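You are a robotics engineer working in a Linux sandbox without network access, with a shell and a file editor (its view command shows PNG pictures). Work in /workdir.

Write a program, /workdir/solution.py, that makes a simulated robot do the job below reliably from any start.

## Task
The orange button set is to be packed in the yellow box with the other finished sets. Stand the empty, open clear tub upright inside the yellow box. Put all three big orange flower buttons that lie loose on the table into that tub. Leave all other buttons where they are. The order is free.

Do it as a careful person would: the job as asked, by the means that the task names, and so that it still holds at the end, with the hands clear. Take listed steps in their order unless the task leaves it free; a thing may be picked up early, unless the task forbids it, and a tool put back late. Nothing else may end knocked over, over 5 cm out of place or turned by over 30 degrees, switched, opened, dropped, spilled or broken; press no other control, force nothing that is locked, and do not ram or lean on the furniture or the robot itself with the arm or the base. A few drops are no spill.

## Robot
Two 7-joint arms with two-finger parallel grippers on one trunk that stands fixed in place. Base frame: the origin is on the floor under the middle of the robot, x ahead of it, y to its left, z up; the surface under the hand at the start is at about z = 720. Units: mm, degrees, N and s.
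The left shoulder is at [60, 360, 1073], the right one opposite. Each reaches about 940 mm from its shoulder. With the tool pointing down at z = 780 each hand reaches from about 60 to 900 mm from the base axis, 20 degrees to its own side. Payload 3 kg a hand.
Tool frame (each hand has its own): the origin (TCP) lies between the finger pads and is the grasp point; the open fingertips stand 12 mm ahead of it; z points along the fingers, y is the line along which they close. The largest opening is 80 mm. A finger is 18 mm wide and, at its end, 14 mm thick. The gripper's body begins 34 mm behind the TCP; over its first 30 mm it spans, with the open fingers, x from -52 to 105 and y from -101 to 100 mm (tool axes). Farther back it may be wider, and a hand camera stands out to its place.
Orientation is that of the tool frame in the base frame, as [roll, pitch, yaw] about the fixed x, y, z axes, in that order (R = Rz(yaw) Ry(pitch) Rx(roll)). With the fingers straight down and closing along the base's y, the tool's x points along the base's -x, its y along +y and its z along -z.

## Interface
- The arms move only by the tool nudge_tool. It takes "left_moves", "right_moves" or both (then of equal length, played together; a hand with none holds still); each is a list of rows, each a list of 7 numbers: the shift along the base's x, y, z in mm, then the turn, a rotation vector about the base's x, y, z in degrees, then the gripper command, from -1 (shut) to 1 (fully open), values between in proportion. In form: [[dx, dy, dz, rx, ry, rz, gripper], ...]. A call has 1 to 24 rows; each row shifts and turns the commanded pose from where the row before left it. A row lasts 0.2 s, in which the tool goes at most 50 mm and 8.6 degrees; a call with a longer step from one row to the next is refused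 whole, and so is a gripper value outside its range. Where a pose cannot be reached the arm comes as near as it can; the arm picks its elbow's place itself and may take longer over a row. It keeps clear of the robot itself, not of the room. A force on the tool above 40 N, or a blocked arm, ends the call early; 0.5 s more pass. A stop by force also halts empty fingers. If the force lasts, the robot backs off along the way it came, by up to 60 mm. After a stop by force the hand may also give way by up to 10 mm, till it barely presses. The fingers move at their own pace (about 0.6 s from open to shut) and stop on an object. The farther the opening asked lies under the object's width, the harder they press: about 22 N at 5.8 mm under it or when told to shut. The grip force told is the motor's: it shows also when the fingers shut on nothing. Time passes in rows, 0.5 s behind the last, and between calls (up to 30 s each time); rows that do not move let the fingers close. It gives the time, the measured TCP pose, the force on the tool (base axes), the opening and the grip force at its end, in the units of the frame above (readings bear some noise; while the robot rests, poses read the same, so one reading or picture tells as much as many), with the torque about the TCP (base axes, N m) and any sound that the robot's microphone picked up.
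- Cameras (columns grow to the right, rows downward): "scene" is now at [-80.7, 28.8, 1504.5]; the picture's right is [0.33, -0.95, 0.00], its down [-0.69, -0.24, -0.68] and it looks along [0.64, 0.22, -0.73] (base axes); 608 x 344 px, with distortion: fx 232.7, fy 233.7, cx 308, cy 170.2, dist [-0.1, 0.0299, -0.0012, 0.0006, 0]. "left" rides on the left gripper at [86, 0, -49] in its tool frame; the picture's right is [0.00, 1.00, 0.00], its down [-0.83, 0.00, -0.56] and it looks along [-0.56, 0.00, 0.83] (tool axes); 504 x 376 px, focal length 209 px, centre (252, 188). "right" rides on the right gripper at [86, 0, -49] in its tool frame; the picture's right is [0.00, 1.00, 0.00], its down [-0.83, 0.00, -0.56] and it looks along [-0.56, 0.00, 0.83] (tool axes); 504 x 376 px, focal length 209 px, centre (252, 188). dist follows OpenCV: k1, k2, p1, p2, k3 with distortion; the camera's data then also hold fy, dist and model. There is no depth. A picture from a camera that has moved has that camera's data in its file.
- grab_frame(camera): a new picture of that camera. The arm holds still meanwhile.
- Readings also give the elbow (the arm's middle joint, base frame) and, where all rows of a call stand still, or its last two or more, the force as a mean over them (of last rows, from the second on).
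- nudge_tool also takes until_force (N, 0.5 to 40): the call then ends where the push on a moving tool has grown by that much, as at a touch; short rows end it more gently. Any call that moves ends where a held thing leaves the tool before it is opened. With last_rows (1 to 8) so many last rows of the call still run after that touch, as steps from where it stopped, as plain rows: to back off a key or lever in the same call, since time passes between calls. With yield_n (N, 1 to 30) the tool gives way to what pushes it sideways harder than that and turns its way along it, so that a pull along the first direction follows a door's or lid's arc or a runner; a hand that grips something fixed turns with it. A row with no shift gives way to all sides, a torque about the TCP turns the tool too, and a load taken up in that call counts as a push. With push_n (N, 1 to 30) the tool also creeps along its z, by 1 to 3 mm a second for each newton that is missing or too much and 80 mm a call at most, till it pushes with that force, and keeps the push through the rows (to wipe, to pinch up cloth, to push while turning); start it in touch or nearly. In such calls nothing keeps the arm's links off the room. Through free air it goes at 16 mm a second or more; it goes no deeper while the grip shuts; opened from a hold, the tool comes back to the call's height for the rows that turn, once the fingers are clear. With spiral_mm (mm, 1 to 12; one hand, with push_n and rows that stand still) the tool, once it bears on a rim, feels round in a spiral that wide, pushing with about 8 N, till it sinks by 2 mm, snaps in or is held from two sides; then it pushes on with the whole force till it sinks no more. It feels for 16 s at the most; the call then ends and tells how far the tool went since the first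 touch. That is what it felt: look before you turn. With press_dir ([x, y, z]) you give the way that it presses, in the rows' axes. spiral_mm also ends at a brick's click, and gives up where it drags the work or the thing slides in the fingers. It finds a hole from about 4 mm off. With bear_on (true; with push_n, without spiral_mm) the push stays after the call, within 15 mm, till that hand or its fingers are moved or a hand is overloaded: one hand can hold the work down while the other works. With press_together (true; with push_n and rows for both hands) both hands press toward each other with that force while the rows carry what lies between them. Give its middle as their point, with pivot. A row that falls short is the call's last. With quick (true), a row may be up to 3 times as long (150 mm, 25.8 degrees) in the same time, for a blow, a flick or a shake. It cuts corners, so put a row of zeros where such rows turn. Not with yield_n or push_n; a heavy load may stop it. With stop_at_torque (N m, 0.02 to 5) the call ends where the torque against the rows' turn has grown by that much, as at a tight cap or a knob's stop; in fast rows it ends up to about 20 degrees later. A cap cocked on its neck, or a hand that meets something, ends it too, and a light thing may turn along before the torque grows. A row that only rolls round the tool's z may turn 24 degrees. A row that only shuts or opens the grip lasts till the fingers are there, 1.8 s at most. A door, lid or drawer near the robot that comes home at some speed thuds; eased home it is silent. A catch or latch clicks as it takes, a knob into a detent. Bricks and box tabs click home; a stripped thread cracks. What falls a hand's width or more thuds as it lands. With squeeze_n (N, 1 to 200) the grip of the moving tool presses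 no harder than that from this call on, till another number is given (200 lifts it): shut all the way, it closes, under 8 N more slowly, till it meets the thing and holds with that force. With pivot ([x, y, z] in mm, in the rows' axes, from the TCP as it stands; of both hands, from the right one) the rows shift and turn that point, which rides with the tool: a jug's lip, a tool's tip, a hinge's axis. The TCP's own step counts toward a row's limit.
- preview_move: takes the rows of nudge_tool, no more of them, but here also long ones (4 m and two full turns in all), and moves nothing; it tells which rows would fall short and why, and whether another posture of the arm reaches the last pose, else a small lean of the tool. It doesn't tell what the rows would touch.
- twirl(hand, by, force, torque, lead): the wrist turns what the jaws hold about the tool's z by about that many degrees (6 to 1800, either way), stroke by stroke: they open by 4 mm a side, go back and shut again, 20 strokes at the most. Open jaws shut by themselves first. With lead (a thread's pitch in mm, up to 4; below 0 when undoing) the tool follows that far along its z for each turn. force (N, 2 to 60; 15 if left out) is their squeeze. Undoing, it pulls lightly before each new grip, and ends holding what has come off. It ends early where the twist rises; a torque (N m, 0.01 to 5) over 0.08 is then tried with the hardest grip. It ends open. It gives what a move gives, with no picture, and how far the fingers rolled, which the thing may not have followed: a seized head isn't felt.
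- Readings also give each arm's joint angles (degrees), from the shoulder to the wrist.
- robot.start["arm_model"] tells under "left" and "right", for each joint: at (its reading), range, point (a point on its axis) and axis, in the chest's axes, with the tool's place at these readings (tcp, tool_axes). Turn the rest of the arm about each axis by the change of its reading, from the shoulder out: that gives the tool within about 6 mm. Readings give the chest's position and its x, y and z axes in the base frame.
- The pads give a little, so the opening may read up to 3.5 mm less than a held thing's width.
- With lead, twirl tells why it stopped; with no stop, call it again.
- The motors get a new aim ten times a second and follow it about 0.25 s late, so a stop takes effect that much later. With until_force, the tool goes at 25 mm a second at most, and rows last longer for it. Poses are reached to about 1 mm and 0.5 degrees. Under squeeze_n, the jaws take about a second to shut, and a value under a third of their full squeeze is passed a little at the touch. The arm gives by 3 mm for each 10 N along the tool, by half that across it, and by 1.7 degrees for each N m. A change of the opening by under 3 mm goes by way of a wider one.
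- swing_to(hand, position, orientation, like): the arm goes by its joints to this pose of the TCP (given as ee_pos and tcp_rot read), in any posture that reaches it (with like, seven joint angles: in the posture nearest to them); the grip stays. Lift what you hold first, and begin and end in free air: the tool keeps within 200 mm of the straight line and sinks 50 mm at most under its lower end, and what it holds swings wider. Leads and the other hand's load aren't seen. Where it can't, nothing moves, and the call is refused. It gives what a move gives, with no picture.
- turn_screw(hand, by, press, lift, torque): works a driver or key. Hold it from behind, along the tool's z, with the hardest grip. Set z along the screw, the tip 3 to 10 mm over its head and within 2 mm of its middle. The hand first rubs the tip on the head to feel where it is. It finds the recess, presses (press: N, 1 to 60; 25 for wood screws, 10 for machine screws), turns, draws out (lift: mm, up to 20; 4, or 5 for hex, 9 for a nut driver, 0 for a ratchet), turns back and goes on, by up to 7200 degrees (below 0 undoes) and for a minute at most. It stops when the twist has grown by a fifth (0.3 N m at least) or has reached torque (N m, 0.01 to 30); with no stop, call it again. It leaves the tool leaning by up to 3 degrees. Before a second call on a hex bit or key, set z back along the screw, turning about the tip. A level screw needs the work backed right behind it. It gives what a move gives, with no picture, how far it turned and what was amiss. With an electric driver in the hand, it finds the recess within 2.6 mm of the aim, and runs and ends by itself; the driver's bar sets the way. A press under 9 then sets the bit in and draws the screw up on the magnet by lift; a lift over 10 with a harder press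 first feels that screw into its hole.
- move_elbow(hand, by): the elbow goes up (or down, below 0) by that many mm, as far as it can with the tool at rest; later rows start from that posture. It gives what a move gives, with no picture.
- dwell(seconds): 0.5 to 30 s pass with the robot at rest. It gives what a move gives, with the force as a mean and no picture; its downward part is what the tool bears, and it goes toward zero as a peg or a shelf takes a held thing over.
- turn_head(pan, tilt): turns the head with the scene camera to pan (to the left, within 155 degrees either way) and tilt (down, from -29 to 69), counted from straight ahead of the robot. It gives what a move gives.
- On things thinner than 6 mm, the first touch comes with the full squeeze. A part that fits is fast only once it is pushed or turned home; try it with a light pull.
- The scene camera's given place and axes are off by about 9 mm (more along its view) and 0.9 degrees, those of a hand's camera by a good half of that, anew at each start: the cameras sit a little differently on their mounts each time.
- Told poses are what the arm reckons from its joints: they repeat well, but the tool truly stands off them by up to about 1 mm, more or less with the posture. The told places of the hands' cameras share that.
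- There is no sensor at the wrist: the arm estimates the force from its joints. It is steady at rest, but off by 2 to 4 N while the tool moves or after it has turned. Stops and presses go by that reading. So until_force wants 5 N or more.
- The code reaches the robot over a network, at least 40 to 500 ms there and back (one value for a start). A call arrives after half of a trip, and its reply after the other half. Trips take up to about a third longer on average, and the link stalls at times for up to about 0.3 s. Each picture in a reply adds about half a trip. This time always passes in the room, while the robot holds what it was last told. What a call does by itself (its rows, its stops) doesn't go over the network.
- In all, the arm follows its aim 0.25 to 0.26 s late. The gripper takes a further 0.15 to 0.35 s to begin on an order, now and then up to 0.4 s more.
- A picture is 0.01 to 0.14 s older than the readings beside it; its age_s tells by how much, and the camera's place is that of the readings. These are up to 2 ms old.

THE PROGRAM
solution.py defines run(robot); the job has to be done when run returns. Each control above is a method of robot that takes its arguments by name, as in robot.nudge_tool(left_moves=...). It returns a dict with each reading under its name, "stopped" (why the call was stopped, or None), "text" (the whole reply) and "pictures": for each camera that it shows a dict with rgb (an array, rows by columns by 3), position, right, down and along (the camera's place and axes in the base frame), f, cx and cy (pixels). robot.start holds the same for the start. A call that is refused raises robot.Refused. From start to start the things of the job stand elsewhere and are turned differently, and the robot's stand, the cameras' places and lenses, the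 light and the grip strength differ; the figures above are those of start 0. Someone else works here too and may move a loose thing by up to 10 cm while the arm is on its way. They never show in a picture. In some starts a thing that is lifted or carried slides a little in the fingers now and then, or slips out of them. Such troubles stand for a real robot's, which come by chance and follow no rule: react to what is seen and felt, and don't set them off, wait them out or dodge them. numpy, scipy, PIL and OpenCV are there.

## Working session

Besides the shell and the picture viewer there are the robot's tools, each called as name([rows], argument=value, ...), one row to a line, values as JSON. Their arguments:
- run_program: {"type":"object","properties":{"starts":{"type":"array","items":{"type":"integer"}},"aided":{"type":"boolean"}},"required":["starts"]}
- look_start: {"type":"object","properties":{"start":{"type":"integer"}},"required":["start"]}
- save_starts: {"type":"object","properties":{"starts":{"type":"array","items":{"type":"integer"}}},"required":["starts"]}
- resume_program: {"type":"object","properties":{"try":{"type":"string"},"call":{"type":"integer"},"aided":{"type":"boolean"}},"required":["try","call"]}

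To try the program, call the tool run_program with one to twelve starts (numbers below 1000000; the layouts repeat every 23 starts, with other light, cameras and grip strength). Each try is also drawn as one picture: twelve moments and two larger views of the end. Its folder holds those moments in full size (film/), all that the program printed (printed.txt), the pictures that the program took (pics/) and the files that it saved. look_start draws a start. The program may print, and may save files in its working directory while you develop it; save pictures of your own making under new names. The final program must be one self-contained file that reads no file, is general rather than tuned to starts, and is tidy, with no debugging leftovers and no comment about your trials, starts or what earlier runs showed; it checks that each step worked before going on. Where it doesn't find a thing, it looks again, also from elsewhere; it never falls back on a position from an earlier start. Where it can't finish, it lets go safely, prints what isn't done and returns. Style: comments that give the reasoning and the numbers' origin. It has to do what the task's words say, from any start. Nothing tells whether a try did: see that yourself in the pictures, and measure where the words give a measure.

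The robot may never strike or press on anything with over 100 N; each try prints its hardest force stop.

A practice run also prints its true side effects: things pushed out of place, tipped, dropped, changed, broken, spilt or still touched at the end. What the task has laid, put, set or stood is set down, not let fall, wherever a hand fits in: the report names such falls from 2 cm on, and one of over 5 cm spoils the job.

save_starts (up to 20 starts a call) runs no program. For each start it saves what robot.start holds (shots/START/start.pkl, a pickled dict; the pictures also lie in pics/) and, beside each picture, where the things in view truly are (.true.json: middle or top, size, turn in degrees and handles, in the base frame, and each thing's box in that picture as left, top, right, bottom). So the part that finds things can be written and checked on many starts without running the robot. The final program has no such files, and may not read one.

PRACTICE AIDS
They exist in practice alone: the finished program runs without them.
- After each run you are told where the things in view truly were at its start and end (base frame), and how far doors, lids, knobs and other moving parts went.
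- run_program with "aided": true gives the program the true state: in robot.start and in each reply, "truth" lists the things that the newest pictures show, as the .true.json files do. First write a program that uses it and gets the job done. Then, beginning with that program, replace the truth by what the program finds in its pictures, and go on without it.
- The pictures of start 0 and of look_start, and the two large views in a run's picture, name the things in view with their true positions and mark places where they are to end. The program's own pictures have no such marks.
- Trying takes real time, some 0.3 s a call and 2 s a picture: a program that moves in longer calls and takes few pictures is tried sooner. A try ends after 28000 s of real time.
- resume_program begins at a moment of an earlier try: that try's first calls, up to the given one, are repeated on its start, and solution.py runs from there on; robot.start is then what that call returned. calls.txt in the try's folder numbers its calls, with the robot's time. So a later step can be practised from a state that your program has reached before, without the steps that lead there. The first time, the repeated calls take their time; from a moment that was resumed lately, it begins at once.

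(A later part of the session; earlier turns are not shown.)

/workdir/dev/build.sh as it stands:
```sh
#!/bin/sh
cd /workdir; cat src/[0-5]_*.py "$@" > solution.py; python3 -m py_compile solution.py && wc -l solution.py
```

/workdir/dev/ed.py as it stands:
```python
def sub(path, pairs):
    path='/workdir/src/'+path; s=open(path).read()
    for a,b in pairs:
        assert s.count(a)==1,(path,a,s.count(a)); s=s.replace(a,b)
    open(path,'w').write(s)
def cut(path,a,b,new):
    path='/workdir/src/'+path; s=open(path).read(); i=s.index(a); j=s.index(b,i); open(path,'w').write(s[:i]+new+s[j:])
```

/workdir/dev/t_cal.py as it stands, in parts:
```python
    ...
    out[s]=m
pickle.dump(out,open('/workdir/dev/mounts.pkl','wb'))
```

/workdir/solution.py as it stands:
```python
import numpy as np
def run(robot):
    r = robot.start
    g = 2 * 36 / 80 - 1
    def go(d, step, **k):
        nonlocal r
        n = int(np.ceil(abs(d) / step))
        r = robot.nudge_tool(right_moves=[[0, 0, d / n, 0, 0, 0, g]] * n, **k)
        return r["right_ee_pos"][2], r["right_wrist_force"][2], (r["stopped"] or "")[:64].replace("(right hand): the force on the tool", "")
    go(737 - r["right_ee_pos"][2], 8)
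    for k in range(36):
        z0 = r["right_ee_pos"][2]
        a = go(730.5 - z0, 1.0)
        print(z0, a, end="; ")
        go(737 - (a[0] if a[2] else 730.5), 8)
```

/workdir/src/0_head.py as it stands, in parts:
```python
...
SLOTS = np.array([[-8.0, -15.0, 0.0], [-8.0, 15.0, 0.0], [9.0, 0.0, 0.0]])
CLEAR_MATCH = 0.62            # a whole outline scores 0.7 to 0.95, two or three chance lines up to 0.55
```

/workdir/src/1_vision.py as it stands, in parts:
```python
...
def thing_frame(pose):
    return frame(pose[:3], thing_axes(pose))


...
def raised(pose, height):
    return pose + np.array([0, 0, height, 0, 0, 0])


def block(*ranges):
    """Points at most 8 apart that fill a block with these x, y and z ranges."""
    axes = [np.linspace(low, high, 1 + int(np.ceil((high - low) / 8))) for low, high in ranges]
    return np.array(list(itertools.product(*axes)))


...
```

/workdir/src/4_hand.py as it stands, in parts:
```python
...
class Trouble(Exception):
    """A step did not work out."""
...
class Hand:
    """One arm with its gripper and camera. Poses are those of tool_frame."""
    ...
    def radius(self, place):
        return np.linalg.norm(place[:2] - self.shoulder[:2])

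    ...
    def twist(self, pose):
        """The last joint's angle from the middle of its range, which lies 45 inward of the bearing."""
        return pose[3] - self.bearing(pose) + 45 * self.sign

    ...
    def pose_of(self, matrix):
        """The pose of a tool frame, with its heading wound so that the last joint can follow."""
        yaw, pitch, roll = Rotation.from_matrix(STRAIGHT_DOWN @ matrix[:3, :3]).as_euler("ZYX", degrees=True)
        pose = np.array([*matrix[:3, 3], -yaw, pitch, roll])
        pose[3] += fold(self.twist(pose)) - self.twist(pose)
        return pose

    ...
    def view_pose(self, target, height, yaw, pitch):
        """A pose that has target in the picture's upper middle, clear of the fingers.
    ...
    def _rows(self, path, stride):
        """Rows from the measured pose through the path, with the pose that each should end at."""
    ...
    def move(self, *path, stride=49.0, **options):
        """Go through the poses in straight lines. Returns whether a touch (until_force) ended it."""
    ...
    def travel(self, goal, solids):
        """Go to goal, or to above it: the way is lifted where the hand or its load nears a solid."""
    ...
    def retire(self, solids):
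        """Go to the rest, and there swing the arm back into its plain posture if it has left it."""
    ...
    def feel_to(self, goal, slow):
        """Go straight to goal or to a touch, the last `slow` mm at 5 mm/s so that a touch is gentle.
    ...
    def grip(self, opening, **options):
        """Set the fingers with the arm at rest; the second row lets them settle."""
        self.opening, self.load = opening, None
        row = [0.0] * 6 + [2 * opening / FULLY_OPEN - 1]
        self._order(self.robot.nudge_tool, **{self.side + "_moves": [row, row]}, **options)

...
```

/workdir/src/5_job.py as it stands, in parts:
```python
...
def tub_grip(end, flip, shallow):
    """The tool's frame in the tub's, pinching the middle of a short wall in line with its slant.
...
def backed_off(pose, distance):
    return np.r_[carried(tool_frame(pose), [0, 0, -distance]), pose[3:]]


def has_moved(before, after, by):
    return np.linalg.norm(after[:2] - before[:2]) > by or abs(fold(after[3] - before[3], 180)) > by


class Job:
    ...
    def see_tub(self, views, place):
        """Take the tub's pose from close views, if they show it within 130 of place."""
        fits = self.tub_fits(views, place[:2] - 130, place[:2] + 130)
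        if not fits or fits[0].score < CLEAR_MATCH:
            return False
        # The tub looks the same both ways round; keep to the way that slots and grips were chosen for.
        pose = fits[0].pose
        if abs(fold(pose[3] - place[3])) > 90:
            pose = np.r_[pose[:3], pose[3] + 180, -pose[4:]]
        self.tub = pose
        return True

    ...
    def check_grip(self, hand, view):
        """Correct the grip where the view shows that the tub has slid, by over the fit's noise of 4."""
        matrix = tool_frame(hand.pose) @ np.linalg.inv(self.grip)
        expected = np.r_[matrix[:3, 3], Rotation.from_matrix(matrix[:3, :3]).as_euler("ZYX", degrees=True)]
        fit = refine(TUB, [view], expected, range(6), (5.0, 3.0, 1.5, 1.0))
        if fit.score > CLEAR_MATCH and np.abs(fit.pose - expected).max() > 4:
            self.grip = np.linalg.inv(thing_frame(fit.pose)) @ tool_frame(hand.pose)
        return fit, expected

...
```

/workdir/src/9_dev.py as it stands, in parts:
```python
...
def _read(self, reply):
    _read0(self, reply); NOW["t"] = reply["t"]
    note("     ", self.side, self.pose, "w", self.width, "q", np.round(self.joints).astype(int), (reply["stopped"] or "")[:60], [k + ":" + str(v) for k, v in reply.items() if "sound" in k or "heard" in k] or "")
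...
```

resume_program(try="017_start0", call=44)

```text
start 0: the program ran to its end; ended at 212 s after 73 calls; force stops 3, the hardest at 40 N; side effects: none; picture: runs/020_start0/film.png
truly, at the start (base frame, mm): sorting tub middle [369.0, -98.0, 740.0], turned -171.0 degrees; yellow box top [642.0, 171.0, 722.0], turned -86.0 degrees; 20 mm spare flower button middle [481.0, -192.0, 722.0], turned -166.0 degrees; 20 mm spare flower button middle [486.0, -126.0, 722.0], turned -66.0 degrees; yellow box middle [642.0, 171.0, 761.0], turned -86.0 degrees; silver button bag middle [636.0, 159.0, 732.0], its own corners [[684.0, 151.0, 730.0], [665.0, 197.0, 743.0], [593.0, 169.0, 736.0], [612.0, 123.0, 724.0]], 100% lying open; 12 mm domed button middle [633.0, 164.0, 732.0], turned -77.0 degrees; 12 mm button middle [596.0, 185.0, 729.0], turned -59.0 degrees; 12 mm button middle [607.0, 182.0, 729.0], turned -59.0 degrees; 12 mm button middle [600.0, 172.0, 729.0], turned -75.0 degrees; 18 mm spare button middle [530.0, -240.0, 722.0], turned -90.0 degrees; 12 mm button middle [603.0, 195.0, 727.0], turned -52.0 degrees; grey button bag middle [612.0, 168.0, 727.0], its own corners [[622.0, 216.0, 724.0], [574.0, 199.0, 732.0], [600.0, 126.0, 727.0], [648.0, 143.0, 722.0]], 100% lying open; orange button bag middle [632.0, 183.0, 728.0], its own corners [[680.0, 177.0, 722.0], [658.0, 224.0, 726.0], [589.0, 191.0, 734.0], [610.0, 144.0, 729.0]], 100% lying open; 12 mm domed button middle [642.0, 156.0, 729.0], turned -77.0 degrees; 12 mm button middle [614.0, 198.0, 725.0], turned -74.0 degrees
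truly, at the end (base frame, mm): sorting tub middle [369.0, -98.0, 740.0], turned -171.0 degrees; yellow box top [642.0, 171.0, 722.0], turned -86.0 degrees; 20 mm spare flower button middle [481.0, -192.0, 722.0], turned -166.0 degrees; 20 mm spare flower button middle [486.0, -126.0, 722.0], turned -66.0 degrees; 18 mm spare button middle [530.0, -240.0, 722.0], turned -90.0 degrees; unzipped bag middle [699.0, -227.0, 721.0], its own corners [[719.0, -182.0, 721.0], [667.0, -189.0, 720.0], [678.0, -266.0, 721.0], [729.0, -259.0, 721.0]], 100% lying open; empty zip bag middle [696.0, -42.0, 721.0], its own corners [[651.0, -61.0, 721.0], [694.0, -91.0, 721.0], [738.0, -27.0, 721.0], [696.0, 3.0, 724.0]], 100% lying open; empty zip bag middle [662.0, 24.0, 722.0], its own corners [[616.0, 40.0, 720.0], [627.0, -11.0, 721.0], [703.0, 6.0, 723.0], [692.0, 57.0, 723.0]], 100% lying open; empty zip bag middle [668.0, 31.0, 723.0], its own corners [[645.0, 75.0, 720.0], [619.0, 30.0, 721.0], [686.0, -9.0, 723.0], [713.0, 36.0, 723.0]], 100% lying open; empty zip bag middle [688.0, 32.0, 721.0], its own corners [[691.0, 81.0, 721.0], [646.0, 56.0, 720.0], [682.0, -12.0, 721.0], [728.0, 12.0, 721.0]], 100% lying open; empty zip bag middle [705.0, 35.0, 721.0], its own corners [[659.0, 18.0, 720.0], [700.0, -14.0, 720.0], [747.0, 48.0, 720.0], [706.0, 80.0, 721.0]], 100% lying open; empty zip bag middle [732.0, 1.0, 725.0], its own corners [[735.0, -48.0, 721.0], [777.0, -18.0, 722.0], [732.0, 45.0, 727.0], [690.0, 15.0, 726.0]], 100% lying open; empty zip bag middle [769.0, -54.0, 721.0], its own corners [[723.0, -72.0, 721.0], [764.0, -103.0, 722.0], [811.0, -41.0, 721.0], [770.0, -9.0, 722.0]], 100% lying open; empty zip bag middle [719.0, 34.0, 723.0], its own corners [[705.0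, 81.0, 722.0], [671.0, 42.0, 725.0], [730.0, -9.0, 722.0], [764.0, 30.0, 721.0]], 100% lying open; empty zip bag middle [733.0, 31.0, 725.0], its own corners [[720.0, 79.0, 724.0], [684.0, 41.0, 726.0], [741.0, -13.0, 723.0], [777.0, 25.0, 722.0]], 100% lying open; empty zip bag middle [738.0, 33.0, 721.0], its own corners [[709.0, -7.0, 722.0], [761.0, -11.0, 720.0], [766.0, 67.0, 720.0], [715.0, 71.0, 722.0]], 100% lying open
736.8 (731.9, 5.0, ''); 736.6 (732.0, 3.8, ''); 736.9 (731.8, 4.1, ''); 737.5 (731.9, 7.1, ''); 736.5 (731.9, 3.2, ''); 737.3 (731.9, 6.7, ''); 736.8 (731.9, 6.0, ''); 736.7 (732.0, 6.3, ''); 736.8 (731.9, 4.7, ''); 737.0 (731.8, 4.7, ''); 737.9 (731.8, 5.5, ''); 737.0 (731.9, 4.4, ''); 736.9 (731.8, 4.6, ''); 737.0 (731.8, 5.1, ''); 737.0 (731.9, 4.7, ''); 737.7 (732.1, 4.4, ''); 737.3 (731.8, 7.6, ''); 736.1 (732.0, 2.5, ''); 737.9 (732.0, 5.9, ''); 736.8 (732.0, 3.7, ''); 736.7 (731.8, 4.5, ''); 736.8 (731.9, 1.1, 'stopped in row 7  passed its '); 737.4 (732.1, 7.6, ''); 736.2 (731.8, 4.4, ''); 737.1 (731.9, 3.5, ''); 736.9 (731.9, 4.7, ''); 737.4 (731.9, 6.1, ''); 737.0 (731.8, 5.0, ''); 737.1 (731.8, 5.4, ''); 736.6 (731.9, 4.1, ''); 737.2 (732.0, 1.3, 'stopped in row 7  passed its '); 736.3 (732.1, 1.7, 'stopped in row 6  passed its '); 736.3 (731.8, 4.4, ''); 737.4 (731.9, 7.1, ''); 736.8 (731.9, 4.3, ''); 737.2 (732.0, 6.4, '');
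```

```bash
cd /workdir/dev; cat > /tmp/e2.py <<'EOF'
import sys; sys.path.insert(0,'/workdir/dev')
from ed import *
sub('0_head.py', [('''two or three chance lines up to 0.55
''','''two or three chance lines up to 0.55
FAINT_MATCH = 0.42            # enough to confirm a known pose, where chance scores about 0.25
''')])
sub('5_job.py', [
('''        if not fits or fits[0].score < CLEAR_MATCH:
            return False
''','''        confirms = fits and self.tub is not None and not has_moved(self.tub, fits[0].pose, 4)
        if not fits or fits[0].score < (FAINT_MATCH if confirms else CLEAR_MATCH):
            return False
'''),
("by over the fit's noise of 4.","by over the fit's noise of 7."),
("np.abs(fit.pose - expected).max() > 4","np.abs(fit.pose - expected).max() > 7"),
])
EOF
python3 /tmp/e2.py
cat > ../src/9_drop.py <<'EOF'
# ---- practice: let the tub go on its way, to try the recovery
_move0 = Hand.move
DROP = {"armed": True}
def _move(self, *path, **k):
    f = sys._getframe(1)
    if DROP["armed"] and f.f_code.co_name == "travel" and f.f_back.f_back.f_code.co_name == "stand_tub_in_box" and self.load is not None:
        DROP["armed"] = False
        D = [230, 190, 160, 130, 100, 70, 40, 10][int(self.robot.start["left_ee_pos"][0] * 10) % 8]
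        rows, poses = self._rows(path, 49.0)
        k0 = next(i for i, p in enumerate(poses) if np.linalg.norm(p[:2] - poses[-1][:2]) < D)
        for r in rows[max(0, k0 - 1):]: r[6] = -0.6
        rows = rows[:k0 + 2]
        for a in range(0, len(rows), 24): self._read(self.robot.nudge_tool(left_moves=rows[a:a + 24]))
        print("practice drop at", D, poses[k0]); self.grip(0.0)
        raise Trouble("practice drop")
    return _move0(self, *path, **k)
Hand.move = _move
EOF
./build.sh src/9_dev.py src/9_drop.py
```

```text
1290 solution.py
```

run_program(starts=[4,18,21,15,12,13,16,17], aided=true)

```text
start 4: the program ran to its end; ended at 275 s after 131 calls; force stops 0; side effects: sorting tub was dropped, not set down; picture: runs/021_start4/film.png
truly, at the start (base frame, mm): sorting tub middle [422.0, -212.0, 740.0], turned -72.0 degrees; yellow box top [671.0, 176.0, 722.0], turned -88.0 degrees; 20 mm spare flower button middle [744.0, -253.0, 722.0], turned 0.0 degrees; 20 mm spare flower button middle [435.0, 119.0, 722.0], turned -12.0 degrees; 20 mm spare flower button middle [449.0, -358.0, 722.0], turned -32.0 degrees; 12.5 mm button middle [616.0, -343.0, 722.0], turned -50.0 degrees; 12.5 mm button middle [621.0, -384.0, 722.0], turned -70.0 degrees; 18 mm spare button middle [530.0, -240.0, 722.0], turned -90.0 degrees; 12.5 mm button middle [642.0, -362.0, 722.0], turned -90.0 degrees; 12.5 mm flower button middle [637.0, -437.0, 728.0], turned -12.0 degrees; 15 mm flower button middle [651.0, -434.0, 733.0], turned -57.0 degrees; 12.5 mm domed button middle [643.0, -448.0, 727.0], turned 167.0 degrees; 12.5 mm domed button middle [654.0, -454.0, 730.0], turned 135.0 degrees; 15 mm button middle [648.0, -476.0, 730.0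], turned 48.0 degrees; 15 mm button middle [681.0, -436.0, 730.0], turned 103.0 degrees; 15 mm flower button middle [668.0, -463.0, 733.0], turned -81.0 degrees
truly, at the end (base frame, mm): sorting tub middle [660.0, 72.0, 743.0], turned -89.0 degrees; yellow box top [671.0, 176.0, 722.0], turned -88.0 degrees; 20 mm spare flower button middle [652.0, 51.0, 727.0], turned 58.0 degrees; 20 mm spare flower button middle [630.0, 76.0, 725.0], turned -41.0 degrees; 20 mm spare flower button middle [628.0, 55.0, 726.0], turned -6.0 degrees; 15 mm domed button middle [635.0, -489.0, 727.0], turned -26.0 degrees; 15 mm button middle [648.0, -476.0, 730.0], turned 48.0 degrees; 12.5 mm button middle [616.0, -343.0, 722.0], turned -50.0 degrees; 15 mm flower button middle [681.0, -477.0, 731.0], turned -61.0 degrees; mixed button tub middle [693.0, -467.0, 745.0], turned -93.0 degrees; mixed button tub lid middle [697.0, -463.0, 723.0], turned -93.0 degrees; 18 mm spare button middle [530.0, -240.0, 722.0], turned -90.0 degrees; 12 mm button middle [614.0, 198.0, 724.0], turned -69.0 degrees; 12 mm button middle [633.0, 201.0, 727.0], turned -54.0 degrees; 12 mm button middle [607.0, 188.0, 724.0], turned -82.0 degrees; 12 mm button middle [626.0, 191.0, 729.0], turned -61.0 degrees
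practice drop at 100 [601.1 104.3 856.  -85.1  -0.   -9.1]
Looking again, as practice drop
Looking again, as no hand can take hold of the tub
Looking again, as no hand can take hold of the tub
Looking again, as no hand can take hold of the tub
Not done: tub not in the box
t 275.3 pics 41

start 18: the program ran to its end; ended at 582 s after 264 calls; force stops 0; side effects: none; picture: runs/021_start18/film.png
truly, at the start (base frame, mm): sorting tub middle [378.0, -9.0, 740.0], turned -153.0 degrees; yellow box top [668.0, 154.0, 722.0], turned -87.0 degrees; 20 mm spare flower button middle [699.0, -284.0, 722.0], turned 163.0 degrees; 20 mm spare flower button middle [545.0, -96.0, 722.0], turned 89.0 degrees; 20 mm spare flower button middle [589.0, -170.0, 722.0], turned 46.0 degrees; yellow box middle [668.0, 154.0, 761.0], turned -87.0 degrees; 12 mm button middle [695.0, 175.0, 734.0], turned -62.0 degrees; 12 mm domed button middle [669.0, 152.0, 732.0], turned -78.0 degrees; silver button bag middle [661.0, 143.0, 732.0], its own corners [[710.0, 135.0, 731.0], [690.0, 181.0, 744.0], [619.0, 153.0, 736.0], [638.0, 107.0, 724.0]], 100% lying open; 12 mm button middle [689.0, 165.0, 732.0], turned -63.0 degrees; 12 mm button middle [706.0, 170.0, 735.0], turned -72.0 degrees; 12 mm domed button middle [659.0, 148.0, 732.0], turned -78.0 degrees; 12 mm button middle [701.0, 160.0, 733.0], turned -76.0 degrees; 12 mm domed button middle [679.0, 144.0, 731.0], turned -74.0 degrees; 12 mm button middle [634.0, 165.0, 729.0], turned -59.0 degrees; orange button bag middle [658.0, 167.0, 728.0], its own corners [[706.0, 160.0, 722.0], [685.0, 207.0, 726.0], [615.0, 175.0, 734.0], [636.0, 128.0, 729.0]], 100% lying open
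truly, at the end (base frame, mm): sorting tub middle [612.0, 89.0, 822.0], turned -107.0 degrees; yellow box top [668.0, 154.0, 722.0], turned -87.0 degrees; 15 mm domed button middle [585.0, -489.0, 727.0], turned -26.0 degrees; 15 mm button middle [598.0, -476.0, 730.0], turned 48.0 degrees; 15 mm domed button middle [599.0, -488.0, 729.0], turned 84.0 degrees; 15 mm flower button middle [601.0, -434.0, 733.0], turned -57.0 degrees; 12.5 mm domed button middle [604.0, -454.0, 730.0], turned 135.0 degrees; 15 mm flower button middle [615.0, -474.0, 730.0], turned 102.0 degrees; 15 mm flower button middle [618.0, -463.0, 733.0], turned -81.0 degrees; 12.5 mm button middle [571.0, -384.0, 722.0], turned -70.0 degrees; 12.5 mm button middle [631.0, -459.0, 733.0], turned 28.0 degrees; 15 mm flower button middle [631.0, -477.0, 731.0], turned -61.0 degrees; mixed button tub middle [643.0, -467.0, 745.0], turned -93.0 degrees; 12.5 mm domed button middle [640.0, -495.0, 734.0], turned -161.0 degrees; 15 mm button middle [631.0, -436.0, 730.0], turned 103.0 degrees; 15 mm button middle [641.0, -448.0, 732.0], turned -117.0 degrees
practice drop at 70 [570.5 127.9 856.  -99.3   0.   -9. ]
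Looking again, as practice drop
Looking again, as the clear tub was not found standing
Looking again, as the clear tub was not found standing
Looking again, as the right hand did not get there: out of reach
Looking again, as the right hand did not get there: out of reach
Looking again, as the right hand did not get there: out of reach
Looking again, as the right hand did not get there: out of reach
Not done: tub not in the box
t 581.3 pics 94

start 21: the program ran to its end; ended at 206 s after 108 calls; force stops 0; side effects: none; picture: runs/021_start21/film.png
truly, at the start (base frame, mm): sorting tub middle [390.0, -198.0, 740.0], turned 8.0 degrees; yellow box top [668.0, 154.0, 722.0], turned -87.0 degrees; 20 mm spare flower button middle [661.0, -107.0, 722.0], turned 180.0 degrees; 20 mm spare flower button middle [453.0, -111.0, 722.0], turned 139.0 degrees; yellow box middle [668.0, 154.0, 761.0], turned -87.0 degrees; silver button bag middle [661.0, 143.0, 732.0], its own corners [[710.0, 135.0, 731.0], [690.0, 181.0, 744.0], [619.0, 153.0, 736.0], [638.0, 107.0, 724.0]], 100% lying open; 12 mm button middle [626.0, 155.0, 729.0], turned -75.0 degrees; 12 mm domed button middle [659.0, 148.0, 732.0], turned -78.0 degrees; 12 mm button middle [637.0, 152.0, 729.0], turned -74.0 degrees; 12 mm button middle [622.0, 169.0, 729.0], turned -60.0 degrees; 12 mm button middle [634.0, 165.0, 729.0], turned -59.0 degrees; 12 mm domed button middle [669.0, 152.0, 732.0], turned -78.0 degrees; 12 mm domed button middle [657.0, 137.0, 729.0], turned -78.0 degrees; grey button bag middle [638.0, 152.0, 727.0], its own corners [[649.0, 200.0, 724.0], [600.0, 183.0, 732.0], [625.0, 110.0, 727.0], [674.0, 126.0, 722.0]], 100% lying open; 12 mm button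 middle [648.0, 157.0, 727.0], turned -74.0 degrees; 12 mm domed button middle [668.0, 140.0, 729.0], turned -77.0 degrees
truly, at the end (base frame, mm): sorting tub middle [666.0, 167.0, 755.0], turned 93.0 degrees; yellow box top [668.0, 154.0, 722.0], turned -87.0 degrees; 20 mm spare flower button middle [657.0, 165.0, 738.0], turned -106.0 degrees; 20 mm spare flower button middle [675.0, 153.0, 739.0], turned 81.0 degrees; 20 mm spare flower button middle [673.0, 183.0, 738.0], turned 142.0 degrees; 15 mm domed button middle [585.0, -489.0, 727.0], turned -26.0 degrees; 15 mm button middle [598.0, -476.0, 730.0], turned 48.0 degrees; 15 mm flower button middle [601.0, -434.0, 733.0], turned -57.0 degrees; 12.5 mm domed button middle [593.0, -448.0, 727.0], turned 167.0 degrees; 12.5 mm domed button middle [604.0, -454.0, 730.0], turned 135.0 degrees; 15 mm flower button middle [615.0, -474.0, 730.0], turned 102.0 degrees; 15 mm flower button middle [618.0, -463.0, 733.0], turned -81.0 degrees; 12.5 mm button middle [610.0, -443.0, 729.0], turned -85.0 degrees; 12.5 mm button middle [571.0, -384.0, 722.0], turned -70.0 degrees; 15 mm flower button middle [631.0, -477.0, 731.0], turned -61.0 degrees; mixed button tub middle [643.0, -467.0, 745.0], turned -93.0 degrees
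practice drop at 160 [ 551.9   27.7  856.1 -120.4   -0.    -9. ]
Looking again, as practice drop
Done.
t 205.8 pics 28

start 15: the program ran to its end; ended at 195 s after 107 calls; force stops 0; side effects: none; picture: runs/021_start15/film.png
truly, at the start (base frame, mm): sorting tub middle [468.0, -29.0, 740.0], turned -142.0 degrees; yellow box top [668.0, 154.0, 722.0], turned -87.0 degrees; 20 mm spare flower button middle [637.0, -345.0, 722.0], turned 76.0 degrees; 20 mm spare flower button middle [398.0, 182.0, 722.0], turned -49.0 degrees; 20 mm spare flower button middle [532.0, -257.0, 722.0], turned -110.0 degrees; 18 mm spare button middle [480.0, -240.0, 722.0], turned -90.0 degrees; 12.5 mm button middle [566.0, -343.0, 722.0], turned -50.0 degrees; unzipped bag middle [649.0, -227.0, 721.0], its own corners [[669.0, -182.0, 721.0], [617.0, -189.0, 720.0], [628.0, -266.0, 721.0], [679.0, -259.0, 721.0]], 100% lying open; 12.5 mm button middle [592.0, -362.0, 722.0], turned -90.0 degrees; 12.5 mm button middle [571.0, -384.0, 722.0], turned -70.0 degrees; 15 mm flower button middle [601.0, -434.0, 733.0], turned -57.0 degrees; 12.5 mm flower button middle [587.0, -437.0, 728.0], turned -12.0 degrees; yellow box middle [668.0, 154.0, 761.0], turned -87.0 degrees; 15 mm flower button middle [622.0, -436.0, 729.0], turned -51.0 degrees; 15 mm button middle [631.0, -436.0, 730.0], turned 103.0 degrees; 12.5 mm button middle [610.0, -443.0, 729.0], turned -85.0 degrees
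truly, at the end (base frame, mm): sorting tub middle [666.0, 169.0, 754.0], turned -87.0 degrees; yellow box top [668.0, 154.0, 722.0], turned -87.0 degrees; 20 mm spare flower button middle [657.0, 167.0, 738.0], turned -92.0 degrees; 20 mm spare flower button middle [675.0, 181.0, 738.0], turned -62.0 degrees; 20 mm spare flower button middle [676.0, 154.0, 739.0], turned -105.0 degrees; 15 mm domed button middle [585.0, -489.0, 727.0], turned -26.0 degrees; 15 mm button middle [598.0, -476.0, 730.0], turned 48.0 degrees; 15 mm flower button middle [601.0, -434.0, 733.0], turned -57.0 degrees; 12.5 mm domed button middle [604.0, -454.0, 730.0], turned 135.0 degrees; 15 mm flower button middle [615.0, -474.0, 730.0], turned 102.0 degrees; 15 mm flower button middle [618.0, -463.0, 733.0], turned -81.0 degrees; 12.5 mm button middle [571.0, -384.0, 722.0], turned -70.0 degrees; 15 mm flower button middle [631.0, -477.0, 731.0], turned -61.0 degrees; mixed button tub middle [643.0, -467.0, 745.0], turned -93.0 degrees; 15 mm button middle [631.0, -436.0, 730.0], turned 103.0 degrees; 12.5 mm button middle [566.0, -343.0, 722.0], turned -50.0 degrees
practice drop at 190 [ 485.3   43.1  856.  -128.4    0.    -9.1]
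Looking again, as practice drop
Done.
t 194.7 pics 28

start 12: the program ran to its end; ended at 345 s after 154 calls; force stops 0; side effects: sorting tub was dropped, not set down; picture: runs/021_start12/film.png
truly, at the start (base frame, mm): sorting tub middle [421.0, -4.0, 740.0], turned -42.0 degrees; yellow box top [668.0, 154.0, 722.0], turned -87.0 degrees; 20 mm spare flower button middle [418.0, -159.0, 722.0], turned 168.0 degrees; 20 mm spare flower button middle [422.0, 140.0, 722.0], turned -70.0 degrees; 20 mm spare flower button middle [505.0, -169.0, 722.0], turned -55.0 degrees; 18 mm spare button middle [480.0, -240.0, 722.0], turned -90.0 degrees; yellow box middle [668.0, 154.0, 761.0], turned -87.0 degrees; 12 mm button middle [611.0, 175.0, 724.0], turned -68.0 degrees; 12 mm button middle [622.0, 169.0, 729.0], turned -60.0 degrees; 12 mm button middle [630.0, 179.0, 727.0], turned -53.0 degrees; 12 mm button middle [603.0, 165.0, 724.0], turned -81.0 degrees; 12 mm button middle [641.0, 182.0, 725.0], turned -75.0 degrees; 12 mm button middle [626.0, 155.0, 729.0], turned -75.0 degrees; unzipped bag middle [649.0, -227.0, 721.0], its own corners [[669.0, -182.0, 721.0], [617.0, -189.0, 720.0], [628.0, -266.0, 721.0], [679.0, -259.0, 721.0]], 100% lying open; 12 mm button middle [603.0, 153.0, 724.0], turned -69.0 degrees; 12 mm button middle [614.0, 158.0, 724.0], turned -89.0 degrees
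truly, at the end (base frame, mm): sorting tub middle [654.0, 140.0, 752.0], turned -87.0 degrees; yellow box top [668.0, 154.0, 722.0], turned -87.0 degrees; 20 mm spare flower button middle [662.0, 143.0, 736.0], turned 169.0 degrees; 20 mm spare flower button middle [647.0, 122.0, 731.0], turned -65.0 degrees; 20 mm spare flower button middle [636.0, 137.0, 734.0], turned -66.0 degrees; 15 mm domed button middle [585.0, -489.0, 727.0], turned -26.0 degrees; 15 mm button middle [598.0, -476.0, 730.0], turned 48.0 degrees; 15 mm domed button middle [599.0, -488.0, 729.0], turned 84.0 degrees; 15 mm flower button middle [601.0, -434.0, 733.0], turned -57.0 degrees; 12.5 mm domed button middle [593.0, -448.0, 727.0], turned 167.0 degrees; 12.5 mm domed button middle [604.0, -454.0, 730.0], turned 135.0 degrees; 15 mm flower button middle [615.0, -474.0, 730.0], turned 102.0 degrees; 15 mm flower button middle [618.0, -463.0, 733.0], turned -81.0 degrees; 12.5 mm button middle [571.0, -384.0, 722.0], turned -70.0 degrees; 12.5 mm button middle [631.0, -459.0, 733.0], turned 28.0 degrees; 15 mm flower button middle [631.0, -477.0, 731.0], turned -61.0 degrees
practice drop at 10 [615.3 164.9 856.  -87.4   0.   -9. ]
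Looking again, as practice drop
Looking again, as no hand can take hold of the tub
Looking again, as no hand can take hold of the tub
Looking again, as no hand can take hold of the tub
Not done: tub leans by 14 degrees
t 344.5 pics 49

start 13: the program ran to its end; ended at 426 s after 225 calls; force stops 1, the hardest at 40 N; side effects: sorting tub tipped; sorting tub was dropped, not set down; picture: runs/021_start13/film.png
truly, at the start (base frame, mm): sorting tub middle [257.0, 5.0, 740.0], turned -117.0 degrees; yellow box top [618.0, 204.0, 722.0], turned -87.0 degrees; 20 mm spare flower button middle [412.0, 38.0, 722.0], turned -35.0 degrees; 20 mm spare flower button middle [497.0, -171.0, 722.0], turned 108.0 degrees; yellow box middle [618.0, 204.0, 761.0], turned -87.0 degrees; 12 mm button middle [645.0, 225.0, 734.0], turned -62.0 degrees; 12 mm button middle [656.0, 220.0, 735.0], turned -72.0 degrees; 12 mm button middle [639.0, 215.0, 732.0], turned -63.0 degrees; 12 mm flower button middle [625.0, 236.0, 725.0], turned -85.0 degrees; 12 mm flower button middle [615.0, 231.0, 726.0], turned -90.0 degrees; 12 mm button middle [580.0, 229.0, 727.0], turned -53.0 degrees; 12 mm button middle [591.0, 232.0, 725.0], turned -75.0 degrees; 12 mm button middle [651.0, 210.0, 733.0], turned -76.0 degrees; orange button bag middle [608.0, 217.0, 728.0], its own corners [[656.0, 210.0, 722.0], [635.0, 257.0, 726.0], [565.0, 225.0, 734.0], [586.0, 178.0, 729.0]], 100% lying open; 12 mm domed button middle [619.0, 202.0, 732.0], turned -78.0 degrees; 12 mm button middle [584.0, 215.0, 729.0], turned -59.0 degrees
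truly, at the end (base frame, mm): sorting tub middle [534.0, 98.0, 758.0], turned -86.0 degrees; yellow box top [618.0, 204.0, 722.0], turned -87.0 degrees; 20 mm spare flower button middle [538.0, 108.0, 734.0], turned -9.0 degrees; 20 mm spare flower button middle [489.0, -79.0, 722.0], turned -3.0 degrees; 20 mm spare flower button middle [508.0, 97.0, 725.0], turned -51.0 degrees; 15 mm domed button middle [535.0, -439.0, 727.0], turned -26.0 degrees; 15 mm button middle [548.0, -426.0, 730.0], turned 48.0 degrees; 15 mm domed button middle [549.0, -438.0, 729.0], turned 84.0 degrees; 15 mm flower button middle [565.0, -424.0, 730.0], turned 102.0 degrees; 12.5 mm domed button middle [554.0, -404.0, 730.0], turned 135.0 degrees; 15 mm flower button middle [568.0, -413.0, 733.0], turned -81.0 degrees; 12.5 mm domed button middle [543.0, -398.0, 727.0], turned 167.0 degrees; 15 mm flower button middle [551.0, -384.0, 733.0], turned -57.0 degrees; 12.5 mm domed button middle [590.0, -445.0, 734.0], turned -161.0 degrees; mixed button tub middle [593.0, -417.0, 745.0], turned -93.0 degrees; 15 mm flower button middle [581.0, -427.0, 731.0], turned -61.0 degrees
Looking again, as the fingers did not get hold of a button
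practice drop at 100 [507.9 148.3 856.  -93.    0.   -9. ]
Looking again, as practice drop
Looking again, as the right hand did not get there: out of reach
Looking again, as the clear tub was not found standing
Looking again, as the clear tub was not found standing
Looking again, as the clear tub was not found standing
Looking again, as the clear tub was not found standing
Not done: tub not in the box
t 426.3 pics 83

start 16: the program ran to its end; ended at 440 s after 242 calls; force stops 0; side effects: none; picture: runs/021_start16/film.png
truly, at the start (base frame, mm): sorting tub middle [434.0, -12.0, 740.0], turned -171.0 degrees; yellow box top [618.0, 204.0, 722.0], turned -87.0 degrees; 20 mm spare flower button middle [457.0, -330.0, 722.0], turned -3.0 degrees; yellow box middle [618.0, 204.0, 761.0], turned -87.0 degrees; 12 mm button middle [576.0, 206.0, 729.0], turned -75.0 degrees; silver button bag middle [611.0, 193.0, 732.0], its own corners [[660.0, 185.0, 731.0], [640.0, 231.0, 744.0], [569.0, 203.0, 736.0], [588.0, 157.0, 724.0]], 100% lying open; 12 mm button middle [572.0, 219.0, 729.0], turned -60.0 degrees; 12 mm button middle [563.0, 195.0, 724.0], turned -64.0 degrees; 12 mm button middle [553.0, 203.0, 724.0], turned -69.0 degrees; grey button bag middle [588.0, 202.0, 727.0], its own corners [[599.0, 250.0, 724.0], [550.0, 233.0, 732.0], [575.0, 160.0, 727.0], [624.0, 176.0, 722.0]], 100% lying open; 12 mm button middle [564.0, 208.0, 724.0], turned -89.0 degrees; pink button bag middle [576.0, 200.0, 724.0], its own corners [[557.0, 246.0, 725.0], [527.0, 203.0, 727.0], [590.0, 158.0, 723.0], [620.0, 201.0, 723.0]], 100% lying open; 12 mm domed button middle [619.0, 202.0, 732.0], turned -78.0 degrees; 12 mm button middle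 [553.0, 215.0, 724.0], turned -81.0 degrees; 12 mm button middle [561.0, 225.0, 724.0], turned -68.0 degrees; empty zip bag middle [568.0, 81.0, 723.0], its own corners [[545.0, 125.0, 720.0], [519.0, 80.0, 721.0], [587.0, 41.0, 723.0], [613.0, 86.0, 723.0]], 100% lying open
truly, at the end (base frame, mm): sorting tub middle [612.0, 190.0, 752.0], turned 93.0 degrees; yellow box top [618.0, 204.0, 722.0], turned -87.0 degrees; 20 mm spare flower button middle [600.0, 202.0, 738.0], turned -108.0 degrees; 20 mm spare flower button middle [603.0, 173.0, 732.0], turned 139.0 degrees; 15 mm domed button middle [535.0, -439.0, 727.0], turned -26.0 degrees; 15 mm button middle [548.0, -426.0, 730.0], turned 48.0 degrees; 15 mm domed button middle [549.0, -438.0, 729.0], turned 84.0 degrees; 15 mm flower button middle [565.0, -424.0, 730.0], turned 102.0 degrees; 12.5 mm domed button middle [554.0, -404.0, 730.0], turned 135.0 degrees; 15 mm flower button middle [568.0, -413.0, 733.0], turned -81.0 degrees; 12.5 mm domed button middle [543.0, -398.0, 727.0], turned 167.0 degrees; 15 mm flower button middle [551.0, -384.0, 733.0], turned -57.0 degrees; 12.5 mm domed button middle [590.0, -445.0, 734.0], turned -161.0 degrees; mixed button tub middle [593.0, -417.0, 745.0], turned -93.0 degrees; 15 mm flower button middle [581.0, -427.0, 731.0], turned -61.0 degrees; 12.5 mm button middle [560.0, -393.0, 729.0], turned -85.0 degrees
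practice drop at 10 [566.1 214.9 856.  -87.3   0.   -9. ]
Looking again, as practice drop
Looking again, as the right hand did not get there: out of reach
Looking again, as the clear tub was not found standing
Looking again, as the clear tub was not found standing
Looking again, as the clear tub was not found standing
Looking again, as the clear tub was not found standing
Looking again, as the clear tub was not found standing
Not done: tub not in the box
t 440.3 pics 93

start 17: the program ran to its end; ended at 504 s after 260 calls; force stops 0; side effects: sorting tub tipped; sorting tub was dropped, not set down; picture: runs/021_start17/film.png
truly, at the start (base frame, mm): sorting tub middle [400.0, -4.0, 740.0], turned -95.0 degrees; yellow box top [668.0, 154.0, 722.0], turned -87.0 degrees; 20 mm spare flower button middle [355.0, -323.0, 722.0], turned -81.0 degrees; 20 mm spare flower button middle [375.0, -79.0, 722.0], turned 70.0 degrees; 20 mm spare flower button middle [588.0, -163.0, 722.0], turned 116.0 degrees; yellow box middle [668.0, 154.0, 761.0], turned -87.0 degrees; 12 mm button middle [706.0, 170.0, 735.0], turned -72.0 degrees; silver button bag middle [661.0, 143.0, 732.0], its own corners [[710.0, 135.0, 731.0], [690.0, 181.0, 744.0], [619.0, 153.0, 736.0], [638.0, 107.0, 724.0]], 100% lying open; 12 mm button middle [701.0, 160.0, 733.0], turned -76.0 degrees; 12 mm button middle [718.0, 156.0, 734.0], turned -76.0 degrees; 12 mm domed button middle [669.0, 152.0, 732.0], turned -78.0 degrees; 12 mm button middle [695.0, 175.0, 734.0], turned -62.0 degrees; green button bag middle [715.0, 154.0, 732.0], its own corners [[690.0, 196.0, 738.0], [666.0, 151.0, 729.0], [735.0, 115.0, 726.0], [759.0, 160.0, 736.0]], 100% lying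 open; 12 mm button middle [689.0, 165.0, 732.0], turned -63.0 degrees; 12 mm domed button middle [679.0, 144.0, 731.0], turned -74.0 degrees; 12 mm button middle [703.0, 148.0, 731.0], turned -88.0 degrees
truly, at the end (base frame, mm): sorting tub middle [622.0, 131.0, 764.0], turned -104.0 degrees; yellow box top [668.0, 154.0, 722.0], turned -87.0 degrees; 15 mm domed button middle [585.0, -489.0, 727.0], turned -26.0 degrees; 15 mm button middle [598.0, -476.0, 730.0], turned 48.0 degrees; 15 mm flower button middle [601.0, -434.0, 733.0], turned -57.0 degrees; 12.5 mm domed button middle [593.0, -448.0, 727.0], turned 167.0 degrees; 12.5 mm domed button middle [604.0, -454.0, 730.0], turned 135.0 degrees; 15 mm flower button middle [615.0, -474.0, 730.0], turned 102.0 degrees; 15 mm flower button middle [618.0, -463.0, 733.0], turned -81.0 degrees; 12.5 mm button middle [571.0, -384.0, 722.0], turned -70.0 degrees; 15 mm flower button middle [631.0, -477.0, 731.0], turned -61.0 degrees; mixed button tub middle [643.0, -467.0, 745.0], turned -93.0 degrees; 15 mm button middle [631.0, -436.0, 730.0], turned 103.0 degrees; 15 mm button middle [641.0, -448.0, 732.0], turned -117.0 degrees; 12.5 mm button middle [566.0, -343.0, 722.0], turned -50.0 degrees; 12.5 mm button middle [592.0, -362.0, 722.0], turned -90.0 degrees
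practice drop at 70 [571.6 120.  856.  -88.6  -0.1  -9. ]
Looking again, as practice drop
Looking again, as the right hand did not get there: out of reach
Looking again, as the right hand did not get there: out of reach
Looking again, as the right hand did not get there: out of reach
Looking again, as the clear tub was not found standing
Looking again, as the right hand did not get there: out of reach
Looking again, as the right hand did not get there: out of reach
Not done: tub not in the box
t 504.0 pics 91
```

```bash
cd /workdir; cat > src/8_exp.py <<'EOF'


def run(robot):
    np.set_printoptions(suppress=True, precision=0)
    job = Job(robot); h = job.hands["left"]; job.hands["right"].retire([])
    def tub():
        r = robot.grab_frame(camera="left")
        t = [t for t in r["truth"] if t["name"].startswith("sorting tub") and "centre" in t][0]
        return np.r_[t["centre"], t["yaw"] + 90, t["tilt"], t["foot_top_z"]]
    t = np.array([350., -30, 740])
    for k, depth in enumerate([0, -8, 0, -8]):
        h.grip(26.0); h.travel(h.view_pose(t, 260, -50, 15), []); t = tub()
        if t[4] > 5: print("tipped"); return
        for again in range(2):
            p = np.r_[t[:2], 720, t[3], 0, 0]
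            pose = min((h.pose_of(thing_frame(p) @ tub_grip(e, f, depth)) for e in (1, -1) for f in (1, -1)), key=lambda q: abs(h.twist(q)) + abs(h.radius(q) - 500))
            h.travel(backed_off(pose, 35), []); t = tub()
        h.move(pose, stride=8.0); h.grip(0.0, squeeze_n=200.0); h.load = block((0, 0), (0, 0), (0, 0))
        print("depth", depth, "w", h.width, end=": ")
        try:
            a = raised(pose, 25); b = a + [30, 0, 0, 0, 0, 0]; b[1] += 120 if a[1] < 0 else -120
            h.move(a, stride=10.0)
            for n in range(9):
                t = tub(); print(f"{t[2] - h.pose[2]:.0f}/{t[4]:.0f}", end=" ")
                if n < 8: h.travel(a if n % 2 else b, [])
            h.feel_to(pose, 4); h.grip(14.0); print("set")
        except Trouble as e:
            print("LOST"); h.grip(26.0)
        h.move(raised(h.pose, 70), stride=20.0)
EOF
dev/build.sh src/8_exp.py
```

```text
1251 solution.py
```

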